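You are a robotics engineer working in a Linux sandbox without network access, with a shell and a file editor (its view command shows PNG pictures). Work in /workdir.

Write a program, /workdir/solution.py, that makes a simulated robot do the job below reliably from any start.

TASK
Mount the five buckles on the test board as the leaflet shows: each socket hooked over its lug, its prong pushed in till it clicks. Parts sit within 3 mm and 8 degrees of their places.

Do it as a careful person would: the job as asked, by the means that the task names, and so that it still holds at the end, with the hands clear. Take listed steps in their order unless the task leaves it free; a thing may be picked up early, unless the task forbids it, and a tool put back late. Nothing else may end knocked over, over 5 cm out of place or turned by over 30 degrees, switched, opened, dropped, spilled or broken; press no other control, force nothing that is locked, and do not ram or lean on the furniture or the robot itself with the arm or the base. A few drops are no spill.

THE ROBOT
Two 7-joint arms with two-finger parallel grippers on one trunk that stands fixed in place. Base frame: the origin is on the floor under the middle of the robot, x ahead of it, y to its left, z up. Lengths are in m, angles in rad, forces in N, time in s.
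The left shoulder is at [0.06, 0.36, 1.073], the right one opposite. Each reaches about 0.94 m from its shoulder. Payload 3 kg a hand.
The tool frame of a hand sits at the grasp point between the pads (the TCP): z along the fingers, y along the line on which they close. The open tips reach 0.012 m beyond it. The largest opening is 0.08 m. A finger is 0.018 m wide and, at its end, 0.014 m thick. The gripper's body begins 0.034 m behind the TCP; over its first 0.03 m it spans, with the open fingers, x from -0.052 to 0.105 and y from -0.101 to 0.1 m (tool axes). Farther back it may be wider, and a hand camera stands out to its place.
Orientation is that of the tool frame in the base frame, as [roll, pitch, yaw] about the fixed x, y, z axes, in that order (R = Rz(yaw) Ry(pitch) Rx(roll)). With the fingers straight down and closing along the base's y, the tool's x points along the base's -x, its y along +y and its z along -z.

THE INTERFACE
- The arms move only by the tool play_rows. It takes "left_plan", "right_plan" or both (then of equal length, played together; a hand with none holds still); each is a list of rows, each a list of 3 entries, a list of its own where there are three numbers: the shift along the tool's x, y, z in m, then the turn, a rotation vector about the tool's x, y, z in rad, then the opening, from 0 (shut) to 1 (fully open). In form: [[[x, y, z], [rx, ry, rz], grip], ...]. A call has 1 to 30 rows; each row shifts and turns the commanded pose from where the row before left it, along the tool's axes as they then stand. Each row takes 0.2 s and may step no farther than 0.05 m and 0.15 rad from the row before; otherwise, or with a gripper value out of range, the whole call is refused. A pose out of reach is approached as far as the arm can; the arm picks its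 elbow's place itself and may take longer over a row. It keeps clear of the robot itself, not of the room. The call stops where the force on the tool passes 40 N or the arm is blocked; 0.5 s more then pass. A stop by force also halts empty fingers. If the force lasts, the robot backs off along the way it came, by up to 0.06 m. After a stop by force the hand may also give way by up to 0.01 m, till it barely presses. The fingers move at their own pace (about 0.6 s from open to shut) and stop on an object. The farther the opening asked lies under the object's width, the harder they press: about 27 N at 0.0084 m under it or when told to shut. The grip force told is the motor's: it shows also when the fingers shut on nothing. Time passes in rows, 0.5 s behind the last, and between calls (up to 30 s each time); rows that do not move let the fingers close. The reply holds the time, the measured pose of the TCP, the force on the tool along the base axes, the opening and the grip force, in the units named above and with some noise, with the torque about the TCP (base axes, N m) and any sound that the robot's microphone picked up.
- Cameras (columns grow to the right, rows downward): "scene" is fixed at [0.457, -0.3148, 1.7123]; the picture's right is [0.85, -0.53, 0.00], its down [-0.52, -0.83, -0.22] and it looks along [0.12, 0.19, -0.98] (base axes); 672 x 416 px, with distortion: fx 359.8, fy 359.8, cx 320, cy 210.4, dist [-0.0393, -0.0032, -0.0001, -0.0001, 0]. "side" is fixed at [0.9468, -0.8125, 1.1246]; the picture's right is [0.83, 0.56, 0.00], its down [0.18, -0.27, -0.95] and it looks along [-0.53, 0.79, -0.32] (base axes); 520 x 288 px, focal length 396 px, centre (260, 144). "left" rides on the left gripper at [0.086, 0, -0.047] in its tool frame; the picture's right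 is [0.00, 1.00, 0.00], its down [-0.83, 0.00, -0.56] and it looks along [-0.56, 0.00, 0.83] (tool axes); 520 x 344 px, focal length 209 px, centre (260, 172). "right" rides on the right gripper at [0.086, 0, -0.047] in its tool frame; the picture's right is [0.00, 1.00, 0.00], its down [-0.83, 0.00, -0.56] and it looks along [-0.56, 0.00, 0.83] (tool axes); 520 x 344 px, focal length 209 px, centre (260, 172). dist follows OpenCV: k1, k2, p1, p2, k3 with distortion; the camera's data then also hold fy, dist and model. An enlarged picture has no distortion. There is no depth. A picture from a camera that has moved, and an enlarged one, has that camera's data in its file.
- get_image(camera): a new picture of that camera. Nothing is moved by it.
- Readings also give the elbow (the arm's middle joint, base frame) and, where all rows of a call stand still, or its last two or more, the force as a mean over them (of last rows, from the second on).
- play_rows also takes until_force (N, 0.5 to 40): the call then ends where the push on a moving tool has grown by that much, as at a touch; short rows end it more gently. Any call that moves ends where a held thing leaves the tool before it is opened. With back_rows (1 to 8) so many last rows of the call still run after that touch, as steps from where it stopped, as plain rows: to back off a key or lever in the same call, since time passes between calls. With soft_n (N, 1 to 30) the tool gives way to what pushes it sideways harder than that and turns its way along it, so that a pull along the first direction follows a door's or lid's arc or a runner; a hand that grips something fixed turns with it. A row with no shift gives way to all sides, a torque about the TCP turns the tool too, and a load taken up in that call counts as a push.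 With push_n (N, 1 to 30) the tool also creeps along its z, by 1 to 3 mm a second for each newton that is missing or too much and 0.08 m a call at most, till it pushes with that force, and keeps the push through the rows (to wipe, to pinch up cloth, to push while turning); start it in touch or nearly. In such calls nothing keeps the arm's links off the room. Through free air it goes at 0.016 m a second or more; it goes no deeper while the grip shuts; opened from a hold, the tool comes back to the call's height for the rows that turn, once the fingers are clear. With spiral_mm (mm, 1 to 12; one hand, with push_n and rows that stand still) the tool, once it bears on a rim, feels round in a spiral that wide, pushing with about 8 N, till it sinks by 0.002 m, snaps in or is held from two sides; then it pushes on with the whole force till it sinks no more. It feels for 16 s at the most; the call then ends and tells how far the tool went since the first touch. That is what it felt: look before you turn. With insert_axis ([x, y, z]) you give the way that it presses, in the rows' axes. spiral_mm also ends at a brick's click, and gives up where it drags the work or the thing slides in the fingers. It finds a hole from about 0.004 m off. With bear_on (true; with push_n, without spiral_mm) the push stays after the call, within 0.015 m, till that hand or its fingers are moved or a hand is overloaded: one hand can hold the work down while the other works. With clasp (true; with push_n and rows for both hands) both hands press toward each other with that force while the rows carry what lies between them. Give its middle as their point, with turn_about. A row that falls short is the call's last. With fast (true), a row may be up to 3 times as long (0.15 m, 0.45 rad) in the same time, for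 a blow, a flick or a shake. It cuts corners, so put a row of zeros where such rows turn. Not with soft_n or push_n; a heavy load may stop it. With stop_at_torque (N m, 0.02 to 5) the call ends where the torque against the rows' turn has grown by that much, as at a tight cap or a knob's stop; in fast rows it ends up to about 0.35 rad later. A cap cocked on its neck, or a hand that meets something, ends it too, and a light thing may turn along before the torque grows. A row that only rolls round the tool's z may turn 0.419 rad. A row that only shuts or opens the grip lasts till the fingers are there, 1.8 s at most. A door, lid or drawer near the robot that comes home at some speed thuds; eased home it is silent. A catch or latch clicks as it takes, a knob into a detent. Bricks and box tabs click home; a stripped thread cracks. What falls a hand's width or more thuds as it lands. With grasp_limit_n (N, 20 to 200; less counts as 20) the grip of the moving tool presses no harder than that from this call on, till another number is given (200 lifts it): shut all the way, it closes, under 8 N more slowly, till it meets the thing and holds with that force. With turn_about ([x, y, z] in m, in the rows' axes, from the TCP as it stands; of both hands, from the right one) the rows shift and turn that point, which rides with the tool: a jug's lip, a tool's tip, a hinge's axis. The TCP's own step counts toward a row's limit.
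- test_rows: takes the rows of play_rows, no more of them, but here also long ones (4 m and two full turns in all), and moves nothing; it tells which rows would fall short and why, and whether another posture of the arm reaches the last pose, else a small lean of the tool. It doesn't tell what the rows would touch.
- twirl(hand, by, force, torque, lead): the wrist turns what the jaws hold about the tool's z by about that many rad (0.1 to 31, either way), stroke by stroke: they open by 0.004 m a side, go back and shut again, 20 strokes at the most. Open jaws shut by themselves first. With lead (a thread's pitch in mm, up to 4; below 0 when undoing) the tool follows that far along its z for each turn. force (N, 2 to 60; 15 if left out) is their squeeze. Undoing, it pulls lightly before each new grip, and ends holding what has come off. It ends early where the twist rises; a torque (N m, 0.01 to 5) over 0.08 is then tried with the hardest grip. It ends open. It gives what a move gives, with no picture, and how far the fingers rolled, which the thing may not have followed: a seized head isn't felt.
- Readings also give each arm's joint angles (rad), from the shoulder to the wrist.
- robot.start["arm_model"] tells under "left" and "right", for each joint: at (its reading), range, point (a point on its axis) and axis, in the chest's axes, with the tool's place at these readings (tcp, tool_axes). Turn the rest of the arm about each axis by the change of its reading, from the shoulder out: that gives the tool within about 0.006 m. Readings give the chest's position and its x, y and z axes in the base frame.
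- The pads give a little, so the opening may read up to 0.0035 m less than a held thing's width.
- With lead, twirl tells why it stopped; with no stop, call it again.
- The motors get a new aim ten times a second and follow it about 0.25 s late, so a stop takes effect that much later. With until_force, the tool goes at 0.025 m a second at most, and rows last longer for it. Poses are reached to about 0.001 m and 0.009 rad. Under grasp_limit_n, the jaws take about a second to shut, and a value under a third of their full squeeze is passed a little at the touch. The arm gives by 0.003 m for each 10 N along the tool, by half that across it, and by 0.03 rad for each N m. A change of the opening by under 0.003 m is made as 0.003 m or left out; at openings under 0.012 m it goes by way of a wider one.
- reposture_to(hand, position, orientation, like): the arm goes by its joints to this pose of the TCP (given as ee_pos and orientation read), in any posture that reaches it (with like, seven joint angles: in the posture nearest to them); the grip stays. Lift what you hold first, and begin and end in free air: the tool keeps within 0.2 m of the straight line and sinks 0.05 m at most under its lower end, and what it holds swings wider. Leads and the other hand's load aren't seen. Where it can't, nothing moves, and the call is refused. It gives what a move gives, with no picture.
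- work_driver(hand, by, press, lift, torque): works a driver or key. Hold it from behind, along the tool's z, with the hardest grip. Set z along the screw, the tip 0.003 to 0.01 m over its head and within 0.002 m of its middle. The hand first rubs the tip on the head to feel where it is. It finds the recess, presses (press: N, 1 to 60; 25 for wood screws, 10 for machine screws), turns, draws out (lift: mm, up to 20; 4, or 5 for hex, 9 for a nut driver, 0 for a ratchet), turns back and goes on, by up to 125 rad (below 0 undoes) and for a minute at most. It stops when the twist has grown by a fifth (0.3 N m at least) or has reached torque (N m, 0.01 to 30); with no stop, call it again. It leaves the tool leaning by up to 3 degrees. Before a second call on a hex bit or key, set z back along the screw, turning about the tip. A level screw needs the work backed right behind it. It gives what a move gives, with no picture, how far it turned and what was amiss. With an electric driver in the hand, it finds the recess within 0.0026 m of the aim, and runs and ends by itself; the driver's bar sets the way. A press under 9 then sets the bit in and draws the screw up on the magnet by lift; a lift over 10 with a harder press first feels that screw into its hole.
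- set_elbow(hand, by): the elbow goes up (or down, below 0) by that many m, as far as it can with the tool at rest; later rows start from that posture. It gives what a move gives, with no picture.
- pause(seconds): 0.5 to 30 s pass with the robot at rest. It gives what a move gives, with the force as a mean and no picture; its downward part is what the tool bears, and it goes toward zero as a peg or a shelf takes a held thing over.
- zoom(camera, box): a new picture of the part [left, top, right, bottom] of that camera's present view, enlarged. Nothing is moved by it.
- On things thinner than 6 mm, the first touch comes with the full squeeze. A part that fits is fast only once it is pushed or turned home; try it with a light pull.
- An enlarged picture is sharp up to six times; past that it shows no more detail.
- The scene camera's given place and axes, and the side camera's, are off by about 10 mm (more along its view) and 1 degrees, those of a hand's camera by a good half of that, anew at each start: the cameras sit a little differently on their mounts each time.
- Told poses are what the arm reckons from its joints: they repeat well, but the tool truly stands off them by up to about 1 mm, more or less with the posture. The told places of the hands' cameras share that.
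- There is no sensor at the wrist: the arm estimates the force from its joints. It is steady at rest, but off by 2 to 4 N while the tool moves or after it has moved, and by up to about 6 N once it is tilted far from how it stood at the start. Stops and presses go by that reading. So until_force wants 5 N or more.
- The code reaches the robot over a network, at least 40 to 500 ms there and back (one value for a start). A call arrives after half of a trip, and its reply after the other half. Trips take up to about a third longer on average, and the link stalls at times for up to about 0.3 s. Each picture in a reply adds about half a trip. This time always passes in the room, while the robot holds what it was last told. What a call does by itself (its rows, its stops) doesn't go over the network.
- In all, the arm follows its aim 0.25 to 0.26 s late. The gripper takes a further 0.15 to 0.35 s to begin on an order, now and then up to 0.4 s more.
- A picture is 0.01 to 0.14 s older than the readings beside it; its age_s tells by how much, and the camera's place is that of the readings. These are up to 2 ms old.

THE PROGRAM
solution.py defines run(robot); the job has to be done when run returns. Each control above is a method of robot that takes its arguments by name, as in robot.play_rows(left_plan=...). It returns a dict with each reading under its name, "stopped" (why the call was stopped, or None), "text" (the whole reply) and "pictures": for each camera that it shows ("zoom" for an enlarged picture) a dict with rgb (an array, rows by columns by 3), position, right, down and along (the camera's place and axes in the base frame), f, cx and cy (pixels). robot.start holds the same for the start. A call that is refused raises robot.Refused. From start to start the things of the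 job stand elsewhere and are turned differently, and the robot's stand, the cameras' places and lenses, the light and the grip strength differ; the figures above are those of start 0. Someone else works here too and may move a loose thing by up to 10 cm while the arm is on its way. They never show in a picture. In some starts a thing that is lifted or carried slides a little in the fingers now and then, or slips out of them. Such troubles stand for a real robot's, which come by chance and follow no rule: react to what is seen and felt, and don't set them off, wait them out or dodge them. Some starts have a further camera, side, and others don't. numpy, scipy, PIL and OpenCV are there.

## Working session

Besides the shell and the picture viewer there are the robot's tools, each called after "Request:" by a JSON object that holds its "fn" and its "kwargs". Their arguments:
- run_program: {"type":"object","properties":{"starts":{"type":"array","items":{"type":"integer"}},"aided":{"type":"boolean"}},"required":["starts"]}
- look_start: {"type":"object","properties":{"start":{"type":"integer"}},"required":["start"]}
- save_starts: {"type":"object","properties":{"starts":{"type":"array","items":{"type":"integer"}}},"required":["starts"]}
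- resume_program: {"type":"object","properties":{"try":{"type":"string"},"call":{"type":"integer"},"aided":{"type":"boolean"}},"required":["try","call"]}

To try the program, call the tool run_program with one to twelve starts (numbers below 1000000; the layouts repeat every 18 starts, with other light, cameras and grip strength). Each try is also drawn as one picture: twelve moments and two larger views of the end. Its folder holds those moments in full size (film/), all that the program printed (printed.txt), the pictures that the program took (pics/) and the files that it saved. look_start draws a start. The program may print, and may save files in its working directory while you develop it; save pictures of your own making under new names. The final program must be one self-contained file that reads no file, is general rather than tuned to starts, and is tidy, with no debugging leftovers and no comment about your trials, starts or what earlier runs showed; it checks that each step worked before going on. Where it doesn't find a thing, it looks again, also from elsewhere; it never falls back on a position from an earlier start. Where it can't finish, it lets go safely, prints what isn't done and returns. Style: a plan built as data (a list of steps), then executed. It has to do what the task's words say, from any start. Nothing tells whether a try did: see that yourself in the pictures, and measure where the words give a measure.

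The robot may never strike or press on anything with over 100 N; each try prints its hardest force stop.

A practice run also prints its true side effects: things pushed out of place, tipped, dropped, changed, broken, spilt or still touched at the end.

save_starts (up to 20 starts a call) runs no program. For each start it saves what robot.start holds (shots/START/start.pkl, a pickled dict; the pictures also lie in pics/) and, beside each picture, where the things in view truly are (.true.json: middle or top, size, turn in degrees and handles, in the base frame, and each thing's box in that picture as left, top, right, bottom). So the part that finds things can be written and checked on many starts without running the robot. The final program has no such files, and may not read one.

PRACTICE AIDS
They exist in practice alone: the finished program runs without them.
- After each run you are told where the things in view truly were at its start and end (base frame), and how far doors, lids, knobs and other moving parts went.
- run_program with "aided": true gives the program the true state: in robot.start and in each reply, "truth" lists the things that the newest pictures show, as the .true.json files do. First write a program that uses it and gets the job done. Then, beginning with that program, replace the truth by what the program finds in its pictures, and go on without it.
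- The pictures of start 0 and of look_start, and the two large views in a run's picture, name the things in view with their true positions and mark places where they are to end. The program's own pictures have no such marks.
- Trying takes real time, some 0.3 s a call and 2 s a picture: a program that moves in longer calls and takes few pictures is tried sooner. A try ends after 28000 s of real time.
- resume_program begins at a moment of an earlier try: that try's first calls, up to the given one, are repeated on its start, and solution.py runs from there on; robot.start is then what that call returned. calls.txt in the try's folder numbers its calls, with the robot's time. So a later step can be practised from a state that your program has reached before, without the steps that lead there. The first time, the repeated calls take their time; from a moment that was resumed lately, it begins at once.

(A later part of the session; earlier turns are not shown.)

```bash
cd /workdir && wc -l src/*.py x/*.py && cat src/a_geom.py src/b_shapes.py src/c_vision.py
```

```text
    99 src/a_geom.py
   162 src/b_shapes.py
   281 src/c_vision.py
   182 src/d_arm.py
   153 src/e_map.py
   258 src/f_bench.py
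   129 src/g_plan.py
   331 src/h_steps.py
    14 x/catch.py
    31 x/common.py
    96 x/debug.py
    22 x/drops.py
    73 x/e1.py
    14 x/e2.py
    60 x/e3.py
    24 x/e4.py
    41 x/e5.py
    41 x/e6.py
    20 x/elbow.py
     2 x/survey_only.py
    10 x/t0.py
  2043 total
import contextlib
import copy
import functools
import itertools
from collections import Counter, namedtuple

import cv2
import numpy as np
from scipy.ndimage import gaussian_filter1d
from scipy.optimize import least_squares
from scipy.spatial.transform import Rotation
from scipy.stats import siegelslopes

MM = 1e-3
DEG = np.pi / 180


# ---------------------------------------------------------------------------
# Poses: 4 x 4 matrices
# ---------------------------------------------------------------------------

def rigid(shift=(0, 0, 0), turn=(0, 0, 0)):
    """The pose with this origin and this rotation vector."""
    pose = np.eye(4)
    pose[:3, :3] = cv2.Rodrigues(np.array(turn, float))[0]
    pose[:3, 3] = shift
    return pose


def shifted(x=0.0, y=0.0, z=0.0):
    return rigid((x, y, z))


def raised(pose, height):
    return shifted(z=height) @ pose


def level(place, yaw):
    return rigid(place, (0, 0, yaw))


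def inverse(pose):
    return np.linalg.inv(pose)


def carried(pose, points):
    """Points of a frame, expressed in the frame that the pose is given in."""
    return np.asarray(points, float) @ pose[:3, :3].T + pose[:3, 3]


def turn_of(pose):
    return Rotation.from_matrix(pose[:3, :3]).as_rotvec()


def yaw_of(pose):
    return np.arctan2(pose[1, 0], pose[0, 0])


def wrapped(angle):
    return (angle + np.pi) % (2 * np.pi) - np.pi


def apart(a, b):
    """Distance and angle between two poses."""
    step = inverse(a) @ b
    return np.linalg.norm(step[:3, 3]), np.linalg.norm(turn_of(step))


def between(a, b, step, turn):
    """Evenly spaced poses that lead from a to b, ending at b."""
    distance, angle = apart(a, b)
    count = int(max(1, np.ceil(distance / step), np.ceil(angle / turn)))
    rotation = turn_of(inverse(a) @ b)
    shift = b[:3, 3] - a[:3, 3]
    return [rigid(share * shift) @ a @ rigid(turn=share * rotation)
            for share in np.arange(1, count + 1) / count]


def tool_at(place, heading=0.0, lean=0.0):
    """A tool pose with the fingers down, in a level frame.

    At heading 0 the jaws close along x and the hand camera looks along +y.
    A positive lean points the fingers the way that the camera looks.
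    """
    fingers_down = np.eye(4)
    fingers_down[:3, :3] = [[0, -1, 0], [-1, 0, 0], [0, 0, -1]]
    return level(place, heading) @ rigid(turn=(lean, 0, 0)) @ fingers_down


def heading_of(tool):
    return np.arctan2(-tool[1, 1], -tool[0, 1])


def box_points(x, y, z, spacing=1.0):
    """A grid of points that fills a box, corners included."""
    axes = [np.linspace(low, high, int((high - low) / spacing) + 2) for low, high in (x, y, z)]
    return np.stack(np.meshgrid(*axes), -1).reshape(-1, 3)


# ---------------------------------------------------------------------------
# The kit. Drawings are in mm: x to the right, y the way a prong goes in, z up.
# A socket's origin lies under the middle of its mouth and a prong's under the
# middle of its shoulder, so the halves of a shut buckle have the same pose.
# The board's origin is the middle of its top face.
# ---------------------------------------------------------------------------

STRAP = {"red": 15, "yellow": 20, "green": 25, "blue": 32, "black": 40}
LUG_X = {"red": -128.5, "yellow": -76.0, "green": -18.5, "blue": 45.0, "black": 116.0}
LUG_Y, LUG_HEIGHT = 52.6, 16.0
MARK_Y = (-75.8, -64.0)
BOARD_HALF, BOARD_THICKNESS = (157.1, 79.6), 16.0
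SLOT_FROM_END = 7.4
PRONG_BODY = 23.05


def mirrored(half):
    half = np.array(half, float)
    return np.vstack([half, half[::-1] * [-1, 1]])


def oblong(width, near, far, x=0.0):
    return mirrored([(width / 2, near), (width / 2, far)]) + [x, 0]


def arc(x, y, radius, start, end, count):
    return [(x + radius * np.cos(a), y + radius * np.sin(a)) for a in np.linspace(start, end, count)]


def chain(outline, z, closed=True):
    corners = [(x, y, z) for x, y in outline]
    return list(zip(corners, corners[1:] + corners[:closed]))


class Shape:
    """A thing as the edges that a camera sees of it and the upright prisms that fill it."""

    CELL = 0.25

    def __init__(self, edges, prisms, spacing):
        points, tangents = [], []
        for start, end in np.array(edges, float):
            length = np.linalg.norm(end - start)
            count = max(1, int(length / spacing))
            points += [start + (end - start) * (k + 0.5) / count for k in range(count)]
            tangents += [(end - start) / length] * count
        self.points, self.tangents = np.array(points) * MM, np.array(tangents)
        self.edges, self.prisms = edges, prisms
        outlines = np.vstack([outline for outline, _, _ in prisms])
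        self.top = max(high for _, _, high in prisms)
        self.corners = box_points(*zip(outlines.min(0), outlines.max(0)), (0, self.top), 1e3) * MM
        self.middle = self.corners.mean(0)
        self.origin = outlines.min(0) - 1
        size = ((outlines.max(0) + 1 - self.origin) / self.CELL).astype(int)
        self.low, self.high = np.full((2, size[1], size[0]), np.nan, np.float32)
        for outline, low, high in prisms:
            cells = np.zeros(self.low.shape, np.uint8)
            cv2.fillPoly(cells, [np.round((outline - self.origin) / self.CELL).astype(np.int32)], 1)
            inside = cv2.erode(cells, np.ones((3, 3))) > 0
            self.low[inside], self.high[inside] = low + 0.05, high - 0.05

    def visible_from(self, eye):
        """Which edge points the thing itself does not hide from an eye in its frame."""
        rays = eye - self.points
        rays /= np.linalg.norm(rays, axis=1, keepdims=True)
        probes = self.points[:, None] / MM + np.arange(0.6, 40, 0.5)[:, None] * rays[:, None]
        cells = np.round((probes[..., :2] - self.origin) / self.CELL).astype(int)
        column = cells[..., 0].clip(0, self.low.shape[1] - 1)
        row = cells[..., 1].clip(0, self.low.shape[0] - 1)
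        return ~((probes[..., 2] > self.low[row, column]) & (probes[..., 2] < self.high[row, column])).any(1)


class Part:
    """One half of a buckle; its sizes grow with the width of the strap.

    The jaws take it at its `waist`, and fingertips slide it by its `back`.
    Its `seat`, and its `lane` on the free ground before that, are poses on the board.
    """

    def __init__(self, colour, kind):
        self.colour, self.kind, self.name = colour, kind, f"{colour} {kind}"
        strap = STRAP[colour]
        extra = strap - 15
        width, height = strap + 8, 10.85 + 0.098 * extra
        socket_length = 32.15 + 0.652 * extra
        arm_length = 18.27 + 0.649 * extra
        notch = (8.5 + 0.263 * extra, 17.4 + 0.53 * extra)
        if kind == "socket":
            self.shape = self._socket(strap, width, height, socket_length, notch, 3.75 + 0.112 * extra)
            self.waist = (notch[1] + socket_length - 4) / 2 * MM
            self.back = socket_length / 2 * MM
        else:
            self.shape = self._prong(strap, width, height, arm_length)
            self.waist = -13 * MM
            self.back = -PRONG_BODY / 2 * MM
        self.size = np.ptp(self.shape.corners, axis=0)
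        self.seat = shifted(LUG_X[colour] * MM, (LUG_Y + SLOT_FROM_END - socket_length) * MM)
        self.lane = self.seat @ shifted(y=-(arm_length + 24 if kind == "prong" else 72) * MM)

    @staticmethod
    def _socket(strap, width, height, length, notch, notch_depth):
        half_chord = (notch[1] - notch[0]) / 2
        radius = (half_chord ** 2 + notch_depth ** 2) / (2 * notch_depth)
        sweep = np.arcsin(half_chord / radius)
        outline = mirrored(
            [(width / 2, 0)]
            + arc(width / 2 - notch_depth + radius, np.mean(notch), radius, np.pi + sweep, np.pi - sweep, 9)
            + arc(width / 2 - 4, length - 4, 4, 0, np.pi / 2, 6))
        slot = oblong(strap, length - SLOT_FROM_END - 3, length - SLOT_FROM_END + 3)
        mouth = oblong(width - 4, 2.05, height - 1.85)
        edges = chain(outline, 0) + chain(outline, height) + chain(slot, height)
        edges += [((a[0], 0, a[1]), (b[0], 0, b[1])) for a, b in chain(mouth, 0)]
        edges += [((x, y, 0), (x, y, height)) for x in (-width / 2, width / 2) for y in (0, *notch)]
        return Shape(edges, [(outline, 0, height)], 0.8)

    @staticmethod
    def _prong(strap, width, height, length):
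        side, low, high = width / 2, 2.4, height - 2.4
        body = mirrored(arc(side - 4, 4 - PRONG_BODY, 4, -np.pi / 2, 0, 6) + [(side, 0)])
        barb = (1.58 + 0.427 * length, 2.2 + 0.659 * length)
        arm = np.array([(side - 3, 0), (side - 3, barb[0]), (side - 1.15, barb[0]), (side - 1.15, barb[1]),
                        (side - 4.7, length), (side - 6.6, length), (side - 5.23, barb[0]), (side - 5.23, 0)])
        guide = oblong(1.43 + 0.113 * strap, 0, 0.797 * length)
        tines = [arm, arm * [-1, 1], guide]
        edges = chain(body, 0) + chain(body, height)
        edges += chain(oblong(strap, -11.2, -7.1), height) + chain(oblong(strap, -18.74, -14.6), height)
        edges += [((x, 0, 0), (x, 0, height)) for x in (-side, side)]
        for tine in tines:
            edges += chain(tine, low, closed=False) + chain(tine, high, closed=False)
        return Shape(edges, [(body, 0, height)] + [(tine, low, high) for tine in tines], 0.8)


def board_shape():
    """The board's outline, its colour marks and its lugs."""
    edges = chain(oblong(2 * BOARD_HALF[0], -BOARD_HALF[1], BOARD_HALF[1]), 0)
    prisms = []
    for colour, x in LUG_X.items():
        edges += chain(oblong(STRAP[colour] + 6.75, *MARK_Y, x), 0)
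        width, near, far = STRAP[colour] - 1.75, LUG_Y - 2.2, LUG_Y + 2.2
        side = [(width / 2, 0), (width / 2, LUG_HEIGHT - 2.2), (width / 2 - 1.75, LUG_HEIGHT - 0.4)]
        for a, b in chain(mirrored(side) + [x, 0], 0):
            edges += [((a[0], y, a[1]), (b[0], y, b[1])) for y in (near, far)]
        prisms.append((oblong(width, near, far, x), 0, LUG_HEIGHT - 1.2))
    return Shape(edges, prisms, 1.5)


BOARD = board_shape()
BOARD_PLATE = MM * box_points((-BOARD_HALF[0], BOARD_HALF[0]), (-BOARD_HALF[1], BOARD_HALF[1]),
                              (-BOARD_THICKNESS, 0), 1e3)
LUGS = [MM * box_points((x - STRAP[colour] / 2, x + STRAP[colour] / 2), (LUG_Y - 3, LUG_Y + 3), (0, LUG_HEIGHT), 1e3)
        for colour, x in LUG_X.items()]
TABLE_Z = -BOARD_THICKNESS * MM
SOCKETS = {colour: Part(colour, "socket") for colour in STRAP}
PRONGS = {colour: Part(colour, "prong") for colour in STRAP}
PARTS = [*SOCKETS.values(), *PRONGS.values()]


def buckle_shape(colour):
    socket, prong = SOCKETS[colour].shape, PRONGS[colour].shape
    return Shape(socket.edges + prong.edges, prong.prisms + socket.prisms, 0.8)


# ---------------------------------------------------------------------------
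# Pictures
# ---------------------------------------------------------------------------

# `support` is the share of a thing's edges that were found; `extent` counts edges that coincide only once.
Fit = namedtuple("Fit", "pose support extent")


class View:
    """An undistorted picture with its camera, which truly stands at `frame` @ its told pose @ `fix`."""

    def __init__(self, picture, fix=np.eye(4), frame=np.eye(4)):
        self.rgb = np.asarray(picture["rgb"], np.float32)
        self.size = np.array(self.rgb.shape[1::-1])
        self.focal = picture["f"]
        self.centre = np.array([picture["cx"], picture["cy"]]) - 0.5
        axes = np.column_stack([picture["right"], picture["down"], picture["along"]])
        self.told = frame @ rigid(picture["position"], Rotation.from_matrix(axes).as_rotvec())
        self.camera = self.told @ fix
        self.hidden = np.zeros(self.rgb.shape[:2], np.uint8)

    def project(self, points, camera=None):
        seen = carried(inverse(self.camera if camera is None else camera), points)
        return self.centre + self.focal * seen[..., :2] / np.maximum(seen[..., 2:], 1e-3)

    def on_plane(self, pixels, height):
        """Where the rays through these pixels meet the level plane at this height."""
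        flat = (np.atleast_2d(pixels) - self.centre) / self.focal
        rays = np.column_stack([flat, np.ones(len(flat))]) @ self.camera[:3, :3].T
        eye = self.camera[:3, 3]
        return eye + rays * ((height - eye[2]) / np.minimum(rays[:, 2:], -1e-3))

    def scale_at(self, point):
        """Pixels to the metre near a point."""
        return self.focal / np.linalg.norm(point - self.camera[:3, 3])

    def outline(self, corners):
        """A mask of the part of the picture that a thing with these corners covers."""
        hull = cv2.convexHull(np.round(self.project(corners).clip(-1e4, 1e4)).astype(np.int32))
        return cv2.fillConvexPoly(np.zeros_like(self.hidden), hull, 1)

    def hide(self, corners):
        if carried(inverse(self.camera), corners)[:, 2].min() > 5 * MM:
            self.hidden |= self.outline(corners)

    def shows(self, pixels, border=3):
        inside = ((pixels > border) & (pixels < self.size - 1 - border)).all(-1)
        cells = np.round(pixels.clip(0, self.size - 1)).astype(int)
        return inside & (self.hidden[cells[..., 1], cells[..., 0]] == 0)


def sample(image, pixels, border=cv2.BORDER_REPLICATE):
    pixels = pixels.astype(np.float32)
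    return cv2.remap(image, pixels[..., 0], pixels[..., 1], cv2.INTER_LINEAR, borderMode=border)


def shares(pixels, size):
    """Weights with which points that fall on the same spot of a picture count as one."""
    _, spot, counts = np.unique(np.floor(pixels / size) @ [1, 1e5], return_inverse=True, return_counts=True)
    return 1 / counts[spot]


def find_edges(view, pixels, normals, reach):
    """Offset and strength of the best colour edge within `reach` pixels along each normal."""
    step = max(0.4, reach / 20)
    blur = max(0.9, reach / 8)
    offsets = np.arange(-np.ceil((reach + 2 * blur) / step), np.ceil((reach + 2 * blur) / step) + 1) * step
    lines = pixels[:, None] + offsets[:, None] * normals[:, None]
    along = normals[:, None, ::-1] * [1, -1]
    profiles = sum(sample(view.rgb, lines + k * along) for k in range(-2, 3)) / 5
    slopes = np.linalg.norm(gaussian_filter1d(profiles, blur / step, axis=1, order=1, mode="nearest"), axis=-1)
    before, here, after = slopes[:, :-2], slopes[:, 1:-1], slopes[:, 2:]
    offsets = offsets[1:-1]
    peaks = (here > before) & (here >= after) & (abs(offsets) <= reach)
    best = np.arange(len(pixels)), np.argmax(peaks * np.sqrt(here) * np.exp(-(offsets / reach) ** 2), axis=1)
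    bend = np.minimum(before[best] - 2 * here[best] + after[best], -1e-6)
    nudge = (0.5 * (before[best] - after[best]) / bend).clip(-0.5, 0.5)
    return offsets[best[1]] + nudge * step, peaks[best] * here[best] * 2.5 * blur / step


def match_edges(view, shape, pose, camera, reach):
    """Pair the visible edge points of a shape with edges in the picture."""
    points = carried(pose, shape.points)
    pixels = view.project(points, camera)
    chosen = np.flatnonzero(view.shows(pixels) & shape.visible_from(carried(inverse(pose), camera[:3, 3])))
    if not len(chosen):
        return shape.points[chosen], pixels[chosen], pixels[chosen], np.zeros(0)
    pixels = pixels[chosen]
    ahead = view.project(points[chosen] + 0.1 * MM * shape.tangents[chosen] @ pose[:3, :3].T, camera) - pixels
    normals = ahead[:, ::-1] * [1, -1] / np.linalg.norm(ahead, axis=1, keepdims=True).clip(1e-9)
    offsets, strengths = find_edges(view, pixels, normals, reach)
    weights = ((strengths - 4) / 16).clip(0, 1)
    return shape.points[chosen], pixels + offsets[:, None] * normals, normals, weights


def align(shape, views, place, spread, reach):
    """Find the numbers that lay a shape's edges on those in the pictures.

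    `place` turns the numbers into the shape's pose and one camera pose for each view,
    `spread` tells how far each number is likely to be from zero, and `reach` how far off
    an edge may be at first. Also gives the support and the extent of the fit.
    """
    spread = np.array(spread, float)
    numbers = np.zeros(len(spread))
    pose, _ = place(numbers)
    scales = [view.scale_at(carried(pose, shape.middle)) for view in views]
    widest = max(scales) * reach
    for shrink in [0.7 ** k for k in range(30) if widest * 0.7 ** k > 2] + [0, 0]:
        pose, cameras = place(numbers)
        reaches = [max(2.0, scale * reach * shrink) for scale in scales]
        matches = [match_edges(view, shape, pose, camera, width)
                   for view, camera, width in zip(views, cameras, reaches)]
        weights = np.concatenate([match[3] for match in matches])

        def misses(trial):
            pose, cameras = place(trial)
            return np.concatenate([
                ((view.project(carried(pose, points), camera) - pixels) * normals).sum(1) / width
                for view, camera, width, (points, pixels, normals, _) in zip(views, cameras, reaches, matches)])

        miss = misses(numbers)
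        slopes = np.array([(misses(numbers + 0.01 * step) - miss) / 0.01 for step in np.diag(spread)]).T
        change = np.zeros(len(spread))
        for softness in (0.7, 0.4, 0.3):
            weighted = slopes.T * weights / (1 + ((miss + slopes @ change) / softness) ** 2)
            change = -np.linalg.solve(weighted @ slopes + np.eye(len(spread)), weighted @ miss + numbers / spread)
        numbers = numbers + change * spread
    found = np.sqrt(weights) * (abs(misses(numbers)) < 0.6)
    once = np.concatenate([shares(match[1], 0.4 * MM * scale) for match, scale in zip(matches, scales)])
    return numbers, found.sum() / max(len(found), 40), found @ once / max(len(found), 40)


def fit(shape, views, guess, shift, turn, reach):
    """Refine a thing's pose; `shift` and `turn` tell how unsure the guess is about the thing's axes."""
    pivot = rigid(shape.middle)

    def place(numbers):
        return guess @ pivot @ rigid(numbers[:3], numbers[3:]) @ inverse(pivot), [view.camera for view in views]

    numbers, support, extent = align(shape, views, place, np.maximum([*shift, *turn], 1e-6), reach)
    return Fit(place(numbers)[0], support, extent)


def spaced(reach, step):
    """Values from -reach to reach, about a step apart, zero among them."""
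    return np.linspace(-reach, reach, 1 + 2 * int(np.ceil(reach / step)))


def best_match(shape, view, guess, pivot, axis, shift, turn, step):
    """The pose at which a shape best meets a picture's edges, of those that a turn about one
    of its axes through `pivot` and a slide across that axis give."""
    stride = step * view.scale_at(carried(guess, shape.middle))
    smooth = cv2.GaussianBlur(view.rgb, (0, 0), max(0.8, 0.43 * stride))
    across, down = (cv2.Sobel(smooth, -1, *order) for order in ((1, 0), (0, 1)))
    tensor = np.dstack([(across ** 2 - down ** 2).sum(-1), 2 * (across * down).sum(-1)])
    size = np.linalg.norm(tensor, axis=-1, keepdims=True)
    grain = tensor / (size + 3 * np.median(size) + 1e-6) * (view.hidden == 0)[..., None]
    seen = np.flatnonzero(shape.visible_from(carried(inverse(guess), view.camera[:3, 3])))
    seen = seen[::1 + len(seen) // 250]
    slides = np.array(list(itertools.product(spaced(shift, step), repeat=2)))
    slides = np.insert(slides, axis, 0, axis=1) @ guess[:3, :3].T
    best, most = guess, -np.inf
    for angle in spaced(turn, step / (16 * MM)):
        pose = guess @ rigid(pivot, angle * np.eye(3)[axis]) @ rigid(-pivot)
        points = carried(pose, shape.points[seen])
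        ahead = view.project(points + 0.1 * MM * shape.tangents[seen] @ pose[:3, :3].T) - view.project(points)
        angles = 2 * np.arctan2(ahead[:, 0], -ahead[:, 1])
        found = sample(grain, view.project(points + slides[:, None]), cv2.BORDER_CONSTANT)
        scores = (found[..., 0] * np.cos(angles) + found[..., 1] * np.sin(angles)) @ shares(view.project(points), stride)
        if scores.max() > most:
            best, most = rigid(slides[scores.argmax()]) @ pose, scores.max()
    return best


def fit_lying(shape, view, guess, shift, turn):
    """The pose of a thing that lies flat within `shift` and `turn` of a guess."""
    rough = best_match(shape, view, guess, shape.middle, 2, shift, turn, 0.7 * MM)
    return fit(shape, [view], rough, [2 * MM, 2 * MM, 0], [0, 0, 3 * DEG], 1.2 * MM)


def fit_anyhow(shape, view, spot):
    """The pose of a thing that lies flat near a spot, turned any way."""
    fits = []
    for quarter in range(4):
        guess = level(spot, quarter * 90 * DEG) @ shifted(y=-shape.middle[1])
        rough = best_match(shape, view, guess, shape.middle, 2, 12 * MM, 45 * DEG, 1.6 * MM)
        fits.append(fit_lying(shape, view, rough, 2 * MM, 4 * DEG))
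    return max(fits, key=lambda found: found.support)


def fit_held(shape, view, tool, held):
    """The pose of a thing between the pads, where it may have slid and tipped since it was seen as `held`."""
    guess = tool @ held
    closing = np.argmax(abs(held[1, :3]))
    pivot = np.array([*inverse(held)[:2, 3], shape.middle[2]])
    rough = best_match(shape, view, guess, pivot, closing, 9 * MM, 25 * DEG, 1.0 * MM)
    across = np.eye(3)[closing]
    stayed, slid = (fit(shape, [view], start, (2 - across) * MM, (1 + 3 * across) * DEG, 1.5 * MM)
                    for start in (guess, rough))
    return slid if slid.extent > stayed.extent + 0.03 else stayed


def chroma(rgb):
    """Redness and blueness as log ratios to green, and the log brightness."""
    logs = np.log(rgb + 8)
    return logs[..., 0] - logs[..., 1], logs[..., 2] - logs[..., 1], logs.mean(-1)


def colour_score(rgb, colour):
    """Above zero where a picture has one of the four bright colours."""
    red, blue, _ = chroma(rgb)
    if colour == "red":
        return np.minimum(red - 0.42, blue + 0.25)
    if colour == "yellow":
        return np.minimum(-blue - 0.68, 0.4 - red)
    if colour == "green":
        return np.minimum(-red - 0.24, -blue)
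    return np.minimum(blue - 0.33, 0.02 - red)


def find_marks(view):
    """The board's pose from its row of colour marks, and the marks' pixels; or None."""
    colours = ("red", "yellow", "green", "blue")
    smooth = cv2.GaussianBlur(view.rgb, (0, 0), 0.7)
    eye = view.camera[:3, 3]
    blobs = {}
    for colour in colours:
        _, _, stats, centres = cv2.connectedComponentsWithStats((colour_score(smooth, colour) > 0).astype(np.uint8))
        keep = 1 + np.flatnonzero(stats[1:, cv2.CC_STAT_AREA] >= 8)
        if not len(keep):
            return None
        spots, right, down = (view.on_plane(centres[keep] + step, eye[2] - 1) - eye for step in ((0, 0), (1, 0), (0, 1)))
        areas = stats[keep, cv2.CC_STAT_AREA] * abs(np.cross(right - spots, down - spots)[:, 2])
        blobs[colour] = spots, areas, centres[keep]
    best, least = None, 1.0
    span = (LUG_X["blue"] - LUG_X["red"]) * MM
    for first, last in itertools.product(blobs["red"][0], blobs["blue"][0]):
        drop = span / max(np.linalg.norm(last - first), 1e-6)
        if not 0.55 < eye[2] - drop < 0.95:
            continue
        cost, pixels = 0.0, []
        for colour in colours:
            spots, areas, centres = blobs[colour]
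            due = first + (last - first) * (LUG_X[colour] - LUG_X["red"]) * MM / span
            area = (STRAP[colour] + 7) * (MARK_Y[1] - MARK_Y[0]) * MM ** 2
            costs = np.hypot(np.linalg.norm(spots - due, axis=1) * drop / (6 * MM),
                             np.log(areas.clip(1e-12) * drop ** 2 / area) / 0.8)
            cost = max(cost, costs.min())
            pixels.append(centres[costs.argmin()])
        if cost < least:
            at_red = level(eye + first * drop, np.arctan2(*(last - first)[1::-1]))
            best, least = (at_red @ shifted(-LUG_X["red"] * MM, -np.mean(MARK_Y) * MM), np.array(pixels)), cost
    return best


def calibrate(views):
    """The board's pose and a hand camera's fix from views of the board; or None."""
    sightings = [(view, marks) for view in views if (marks := find_marks(view))]
    if len(sightings) < 3:
        return None
    marks = np.array([(x * MM, np.mean(MARK_Y) * MM, 0) for x in list(LUG_X.values())[:4]])
    spread = np.array([10 * MM] * 3 + [1 * DEG] * 3 + [30 * MM] * 3 + [5 * DEG])

    def unpack(numbers):
        return sightings[0][1][0] @ level(numbers[6:9], numbers[9]), rigid(numbers[:3], numbers[3:6])

    def misses(numbers):
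        board, fix = unpack(numbers)
        return np.concatenate([(view.project(carried(board, marks), view.told @ fix) - pixels).ravel()
                               for view, (_, pixels) in sightings] + [0.5 * numbers / spread])

    rough = least_squares(misses, np.zeros(10), x_scale=spread, loss="soft_l1").x

    def place(numbers):
        board, fix = unpack(rough + numbers)
        return board, [view.told @ fix for view in views]

    numbers, support, _ = align(BOARD, views, place, spread, 6 * MM)
    return (*unpack(rough + numbers), support)
```

```bash
cd /workdir && cat src/d_arm.py src/e_map.py
```

```text
# ---------------------------------------------------------------------------
# An arm
# ---------------------------------------------------------------------------

FULL_OPENING = 80 * MM
FINGER_END, FINGER_HALF_WIDTH = 13 * MM, 9 * MM
WRIST_BACK, WRIST_ASIDE = 0.207, 0.088
FULL_FOLD, FULL_STRETCH = 0.22, 0.72
WRIST_SWING, ELBOW_DRIFT = 155 * DEG, 35 * DEG
LONGEST_CALL = 30


class Trouble(Exception):
    """Something went wrong; the message tells what."""


def finger_boxes(opening):
    """The tips and roots of both fingers as ranges along the tool's axes."""
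    return [((-half, half), sorted((side * opening / 2, side * (opening / 2 + thickness))), depth)
            for side in (-1, 1)
            for half, thickness, depth in ((FINGER_HALF_WIDTH, 14.5 * MM, (-6 * MM, FINGER_END)),
                                           (10.5 * MM, 26 * MM, (-34 * MM, -6 * MM)))]


HAND_BOXES = MM * np.array([
    [(-21, 21), (-101, 101), (-60, -34)],
    [(-30, 30), (-101, 101), (-100, -60)],
    [(-52, -30), (-15, 15), (-90, -50)],
    [(78, 110), (-21, 21), (-72, -38)],
    [(30, 80), (-15, 15), (-100, -60)],
    [(-50, 50), (-50, 50), (-290, -100)]])
HAND_BODY = np.vstack([box_points(*box, 16 * MM) for box in HAND_BOXES])


@functools.lru_cache(maxsize=None)
def hand_points(opening):
    """Points that fill the hand, set closest in the fingertips."""
    return np.vstack([HAND_BODY] + [box_points(*box, 3.5 * MM if box[2][1] > 0 else 9 * MM)
                                    for box in finger_boxes(opening)])


class Arm:
    """One arm with its gripper and its camera."""

    def __init__(self, robot, side):
        self.robot, self.side = robot, side
        model = robot.start["arm_model"][side]
        self.shoulder = np.add(robot.start["chest position"], model["point"][0])
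        self.first_joint_sense = np.sign(model["axis"][0][2])
        self.jaws = FULL_OPENING
        self.frame = self.fix = np.eye(4)
        self.calibrated = False
        self.heard = ""
        self.read(robot.start)
        self.lens = View(robot.start["pictures"][side])
        self.mount = inverse(self.pose) @ self.lens.told

    @property
    def pose(self):
        return self.frame @ self.told

    def read(self, reply):
        angles = reply[f"{self.side}_orientation"]
        self.told = rigid(reply[f"{self.side}_ee_pos"], Rotation.from_euler("xyz", angles).as_rotvec())
        self.joints = reply[f"{self.side}_joint angles"]
        self.opening = reply[f"{self.side}_opening"]
        self.force = np.array(reply[f"{self.side}_ft_force"])
        self.stopped = reply.get("stopped")
        self.heard += str(reply.get("heard", ""))

    def clicked(self):
        return "snap" in self.heard or "click" in self.heard

    def slack(self, tool):
        """By how much a tool pose lies within the arm's reach, at its far or its near end."""
        flange = carried(tool, (0, 0, -WRIST_BACK)) - self.shoulder
        along = flange @ tool[:3, 2]
        wrist = np.hypot(along, np.linalg.norm(flange - along * tool[:3, 2]) - WRIST_ASIDE)
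        return min(FULL_STRETCH - wrist, wrist - FULL_FOLD, np.linalg.norm(flange[:2]) - FULL_FOLD)

    def bearing(self, place):
        return np.arctan2(*(place - self.shoulder)[1::-1])

    def easy_heading(self, place):
        """The heading that leaves the last joint in the middle of its range."""
        return self.bearing(place) - (45 if self.side == "right" else 135) * DEG

    def twist(self, tool):
        return wrapped(heading_of(tool) - self.easy_heading(tool[:3, 3]))

    def can_reach(self, tool, margin=0.0):
        return self.slack(tool) > margin and abs(self.twist(tool)) < WRIST_SWING

    def viewpoint(self, eye, heading, lean):
        """A tool pose that brings the camera as near to this place and heading as is easy to reach."""
        easy, bias = self.easy_heading(eye), self.twist(self.pose) / 2
        twist = np.clip(wrapped(heading - easy - bias) + bias, -125 * DEG, 125 * DEG)
        tool = tool_at((0, 0, 0), easy + twist, lean)
        tool = rigid(eye - carried(tool, self.mount[:3, 3])) @ tool
        outward = (tool[:3, 3] - self.shoulder) * [1, 1, 0]
        outward /= np.linalg.norm(outward)
        options = [rigid(shift * outward) @ tool for shift in sorted(np.arange(-0.4, 0.3, 0.01), key=abs)]
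        return next((option for option in options if self.slack(option) > 40 * MM), tool)

    def plan(self, poses):
        """The rows that lead through these poses, as an argument for the robot."""
        steps = [inverse(a) @ b for a, b in zip([self.pose] + poses, poses)]
        rows = [[step[:3, 3].tolist(), turn_of(step).tolist(), self.jaws / FULL_OPENING] for step in steps]
        return {f"{self.side}_plan": rows}

    def follow(self, poses, **options):
        """Go through these poses, unless something stops the arm."""
        for first in range(0, len(poses), LONGEST_CALL):
            self.read(self.robot.play_rows(**self.plan(poses[first:first + LONGEST_CALL]), **options))
            if self.stopped:
                break

    def move(self, target, step, **options):
        self.follow(between(self.pose, target, step, 0.05), **options)

    def path(self, stations):
        """Poses that lead through the stations, with the wrist turning the way that its range allows."""
        poses = [self.pose]
        for station in stations:
            turn = self.twist(station) - self.twist(poses[-1])
            if abs(turn) > 90 * DEG:
                middle = (station[:3, 3] + poses[-1][:3, 3]) / 2
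                halfway = tool_at(middle, self.easy_heading(middle) + self.twist(poses[-1]) + turn / 2)
                poses += between(poses[-1], halfway, 30 * MM, 0.12)
            distance, angle = apart(poses[-1], station)
            if distance > 0.1 * MM or angle > 0.1 * DEG:
                poses += between(poses[-1], station, 30 * MM, 0.12) + [station]
        return poses[1:]

    def travel(self, stations):
        """Go briskly through free air."""
        self.follow(self.path(stations))
        if self.stopped:
            raise Trouble(f"the {self.side} arm was stopped on its way")
        distance, angle = apart(self.pose, stations[-1])
        if distance > 10 * MM or angle > 5 * DEG:
            raise Trouble(f"the {self.side} arm fell short")

    def unwind(self):
        """Bring the elbow back over the line from the shoulder to the hand, if it has drifted aside."""
        if abs(self.joints[2]) > ELBOW_DRIFT:
            upright = np.array(self.joints, float)
            upright[[0, 2, 4]] = self.first_joint_sense * self.bearing(self.told[:3, 3]), 0, 0
            angles = Rotation.from_matrix(self.told[:3, :3]).as_euler("xyz")
            with contextlib.suppress(self.robot.Refused):
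                self.read(self.robot.reposture_to(hand=self.side, position=self.told[:3, 3].tolist(),
                                                  orientation=angles.tolist(), like=upright.tolist()))

    def lower(self, target, step, force):
        """Go down to a pose, but only till the hand touches; gives the height that is left."""
        self.move(target, step, until_force=force)
        return self.pose[2, 3] - target[2, 3]

    def set_jaws(self, opening):
        self.jaws = min(opening, FULL_OPENING)
        self.follow([self.pose] * 3)

    def look(self, points=None, margin=0.0):
        """A picture from the hand camera, enlarged on these points if any are given."""
        if points is None:
            picture = self.robot.get_image(camera=self.side)["pictures"][self.side]
        else:
            camera, size = self.pose @ self.mount @ self.fix, self.lens.size
            pixels = self.lens.project(points, camera)
            pad = margin * self.lens.focal / np.linalg.norm(np.mean(points, 0) - camera[:3, 3])
            low, high = pixels.min(0) - pad, pixels.max(0) + pad
            half = size / 2 * np.clip(((high - low) / size).max(), 1 / 6, 0.95)
            middle = np.clip((low + high) / 2, half, size - half)
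            box = np.round([*(middle - half), *(middle + half)]).astype(int).tolist()
            picture = self.robot.zoom(camera=self.side, box=box)["pictures"]["zoom"]
        view = View(picture, self.fix, self.frame)
        for box in finger_boxes(self.opening):
            view.hide(carried(self.pose, box_points(*box)))
        return view

    def settle(self):
        self.read(self.robot.pause(seconds=0.5))
# ---------------------------------------------------------------------------
# What else stands on the table
# ---------------------------------------------------------------------------

def table_colour(view, board):
    """A picture's redness, blueness and brightness, and those of the table top round the board."""
    layers = chroma(cv2.GaussianBlur(view.rgb, (0, 0), 0.6))
    spots = box_points((-0.26, 0.26), (-0.19, 0.1), (TABLE_Z, TABLE_Z), 5 * MM)
    spots = spots[(abs(spots[:, :2]) > np.add(BOARD_HALF, 15) * MM).any(1)]
    pixels = view.project(carried(board, spots))
    pixels = pixels[view.shows(pixels)]
    if len(pixels) < 200:
        return layers, np.full(3, np.nan)
    return layers, np.median(sample(np.dstack(layers), pixels[None])[0], axis=0)


def table_mask(view, board):
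    """Where a picture shows the bare table top, in warm light or in cool."""
    (red, blue, light), top = table_colour(view, board)
    warmth = 0.57 * (red - top[0]) - 0.82 * (blue - top[1])
    tint = 0.82 * (red - top[0]) + 0.57 * (blue - top[1])
    like = (warmth > -0.115) & (warmth < 0.26) & (abs(tint) < 0.07) & (light > top[2] - 1.3) & (view.hidden == 0)
    total, count = (cv2.blur(np.float32(layer), (41, 41)) for layer in (warmth * like, like))
    like &= (warmth + 0.07) * count > total
    return cv2.morphologyEx(like.astype(np.uint8), cv2.MORPH_OPEN, np.ones((3, 3)))


def colour_spots(view, board, colour):
    """The places, on the table or on the board, of patches that may be a part of this colour."""
    if colour == "black":
        (red, blue, light), top = table_colour(view, board)
        mask = (light < top[2] - 0.6) & (abs(red) < 0.25) & (abs(blue - 0.1) < 0.28)
    else:
        mask = colour_score(cv2.GaussianBlur(view.rgb, (0, 0), 0.6), colour) > 0
    mark = np.column_stack([oblong(STRAP[colour] + 13, MARK_Y[0] - 3, MARK_Y[1] + 3, LUG_X[colour]), np.zeros(4)])
    mask = mask & (view.hidden == 0) & (view.outline(carried(board, mark * MM)) == 0)
    mask = cv2.morphologyEx(mask.astype(np.uint8), cv2.MORPH_CLOSE, np.ones((3, 3)))
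    open_ground = table_mask(view, board) | view.outline(carried(board, BOARD_PLATE))
    count, labels, stats, centres = cv2.connectedComponentsWithStats(mask)
    spots, eye = [], view.camera[:3, 3]
    for label in range(1, count):
        spot = view.on_plane(centres[label], board[2, 3] + 6 * MM)[0]
        if (abs(carried(inverse(board), spot)[:2]) < np.multiply(BOARD_HALF, MM)).all():
            spot[2] = board[2, 3]
        else:
            spot = view.on_plane(centres[label], board[2, 3] + TABLE_Z + 6 * MM)[0] - [0, 0, 6 * MM]
        drop = eye[2] - spot[2]
        area = stats[label, cv2.CC_STAT_AREA] * (((spot - eye) @ view.camera[:3, 2]) ** 3 / drop / view.focal ** 2)
        if not 0.25 < area / np.prod(SOCKETS[colour].size[:2]) < 3:
            continue
        near, far = (cv2.dilate((labels == label).astype(np.uint8), np.ones((size, size))) for size in (7, 15))
        if open_ground[far > near].mean() > 0.3 and np.linalg.norm((spot - eye)[:2]) < drop:
            spots.append(spot)
    return spots


def likeness(views, spots):
    """How well pictures agree, from -1 to 1, on the pattern that they show at a grid of spots."""
    patterns = []
    for view in views:
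        pixels = view.project(spots)
        shown, grey = np.float32(view.shows(pixels)), np.log(sample(view.rgb, pixels).mean(-1) + 8)
        fine, coarse = (cv2.GaussianBlur(grey * shown, (0, 0), blur) / (cv2.GaussianBlur(shown, (0, 0), blur) + 1e-6)
                        for blur in (1, 4))
        patterns.append(((fine - coarse) * shown, shown))
    pairs = list(itertools.permutations(patterns, 2))
    together = sum((a * b).sum() for (a, _), (b, _) in pairs)
    return together / (sum((a ** 2 * shown).sum() for (a, _), (_, shown) in pairs) + 1e-6)


class Clutter:
    """A map of the room taken up by things other than the kit, in level layers.

    A cell counts as free once a camera has seen the table top through it, and so does
    a cell that has nothing under it to stand on or that lies over the leaflet's face.
    """

    CELL, LAYER, LAYERS = 4 * MM, 10 * MM, 29
    CORNER, SIZE = (-0.5, -0.42), (270, 200)

    def __init__(self, board, views, known):
        """`known` holds the corners of the things that are to be left out."""
        self.origin = board @ shifted(*self.CORNER, TABLE_Z)
        masks = [table_mask(view, board) for view in views]
        seen = [sum(self.laid_out(mask, view, layer) for mask, view in zip(masks, views))
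                for layer in range(self.LAYERS)]
        in_sight = sum(self.laid_out(1 - view.hidden, view, 0) for view in views)
        kit = np.zeros_like(in_sight)
        for corners in known:
            cv2.fillConvexPoly(kit, cv2.convexHull(np.round(self.cells(corners)[:, :2]).astype(np.int32)), 1)
        kit = cv2.dilate(kit, np.ones((5, 5)))
        top = self.table_top(((2 * seen[0] >= in_sight) & (seen[0] > 1)) | kit, board)
        self.to_edge = self.distances_from(1 - top)
        taken = cv2.morphologyEx(top & (seen[0] == 0) & (1 - kit), cv2.MORPH_OPEN, np.ones((2, 2)))
        over_feet = cv2.dilate(taken, np.ones((5, 5)))
        layers, ceiling = [taken], self.leaflet_heights(taken, views, board)
        for layer, counts in enumerate(seen[1:], 1):
            grown = cv2.dilate(layers[-1], np.ones((3, 3)))
            layers.append(grown & over_feet & (counts == 0) & (ceiling > layer * self.LAYER))
        self.distances = np.array([self.distances_from(layer) for layer in layers])

    def cells(self, points):
        return carried(inverse(self.origin), points) / [self.CELL, self.CELL, self.LAYER]

    def laid_out(self, mask, view, layer):
        """A picture's mask as the camera sees it through one layer."""
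        lens = np.array([[view.focal, 0, view.centre[0]], [0, view.focal, view.centre[1]], [0, 0, 1]])
        plane = (inverse(view.camera) @ raised(self.origin, layer * self.LAYER))[:3, [0, 1, 3]]
        plane = lens @ plane * [self.CELL, self.CELL, 1]
        depth = plane[2, 0] * np.arange(self.SIZE[0]) + plane[2, 1] * np.arange(self.SIZE[1])[:, None] + plane[2, 2]
        return cv2.warpPerspective(mask, plane, self.SIZE, flags=cv2.WARP_INVERSE_MAP | cv2.INTER_NEAREST) & (depth > 0)

    def table_top(self, bare, board):
        """The table's outline, taken to go on behind the board, where things hide it."""
        _, labels = cv2.connectedComponents(cv2.morphologyEx(bare, cv2.MORPH_OPEN, np.ones((5, 5))))
        column, row, _ = np.round(self.cells(board[:3, 3])).astype(int)
        rows, columns = np.nonzero(labels == labels[row, column])
        spots = np.int32([np.r_[columns, columns], np.r_[rows, np.full_like(rows, self.SIZE[1])]]).T
        return cv2.erode(cv2.fillConvexPoly(np.zeros_like(bare), cv2.convexHull(spots), 1), np.ones((3, 3)))

    def leaflet_heights(self, taken, views, board):
        """How high the leaflet, which leans back behind the board, stands in each cell; endless beside it."""
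        column, row, _ = np.round(self.cells(carried(board, (0, BOARD_HALF[1] * MM, 0)))).astype(int)
        columns = np.arange(self.SIZE[0])
        fronts = row + taken[row:].argmax(0)
        slope, offset = siegelslopes(fronts[column - 40:column + 40], columns[column - 40:column + 40])
        _, runs = cv2.connectedComponents(np.uint8([abs(fronts - slope * columns - offset) < 2]))
        edge = columns[runs[0] == runs[0, column]]
        spots = np.float32([edge, fronts[edge]]).T * self.CELL
        right, ahead, *middle = cv2.fitLine(spots, cv2.DIST_L2, 0, 0.01, 0.01).ravel()
        foot = level((*middle, 0), np.arctan2(ahead, right))
        half = len(edge) * self.CELL / 2
        face = np.stack(np.meshgrid(spaced(half, 3 * MM), 0, np.arange(10, 160, 3) * MM), -1)[0]
        agreement, lean = max((likeness(views, carried(self.origin @ foot @ rigid(turn=(-lean, 0, 0)), face)), lean)
                              for lean in np.arange(1, 50) * DEG)
        cells = np.dstack([*np.meshgrid(columns, np.arange(self.SIZE[1])), np.zeros(taken.shape)]) * self.CELL
        along, back, _ = carried(inverse(foot), cells).transpose(2, 0, 1)
        on_face = (abs(along) < half + 4 * self.CELL) & (back > -3 * self.CELL) & (agreement > 0.4)
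        return np.where(on_face, back / np.tan(lean), np.inf)

    def distances_from(self, mask):
        return np.minimum(cv2.distanceTransform((mask == 0).astype(np.uint8), cv2.DIST_L2, 5), 100) * self.CELL

    def lookup(self, layers, points):
        cells = np.floor(self.cells(points) + [0.5, 0.5, 0]).astype(int)
        column, row, layer = cells.clip(0, np.array(layers.shape[::-1]) - 1).T
        return layers[layer, row, column][cells[:, 2] < self.LAYERS].min(initial=1.0)

    def clearance(self, points):
        return self.lookup(self.distances, points) - self.CELL / 2

    def inside_edge(self, points):
        return self.lookup(self.to_edge[None], points)
```

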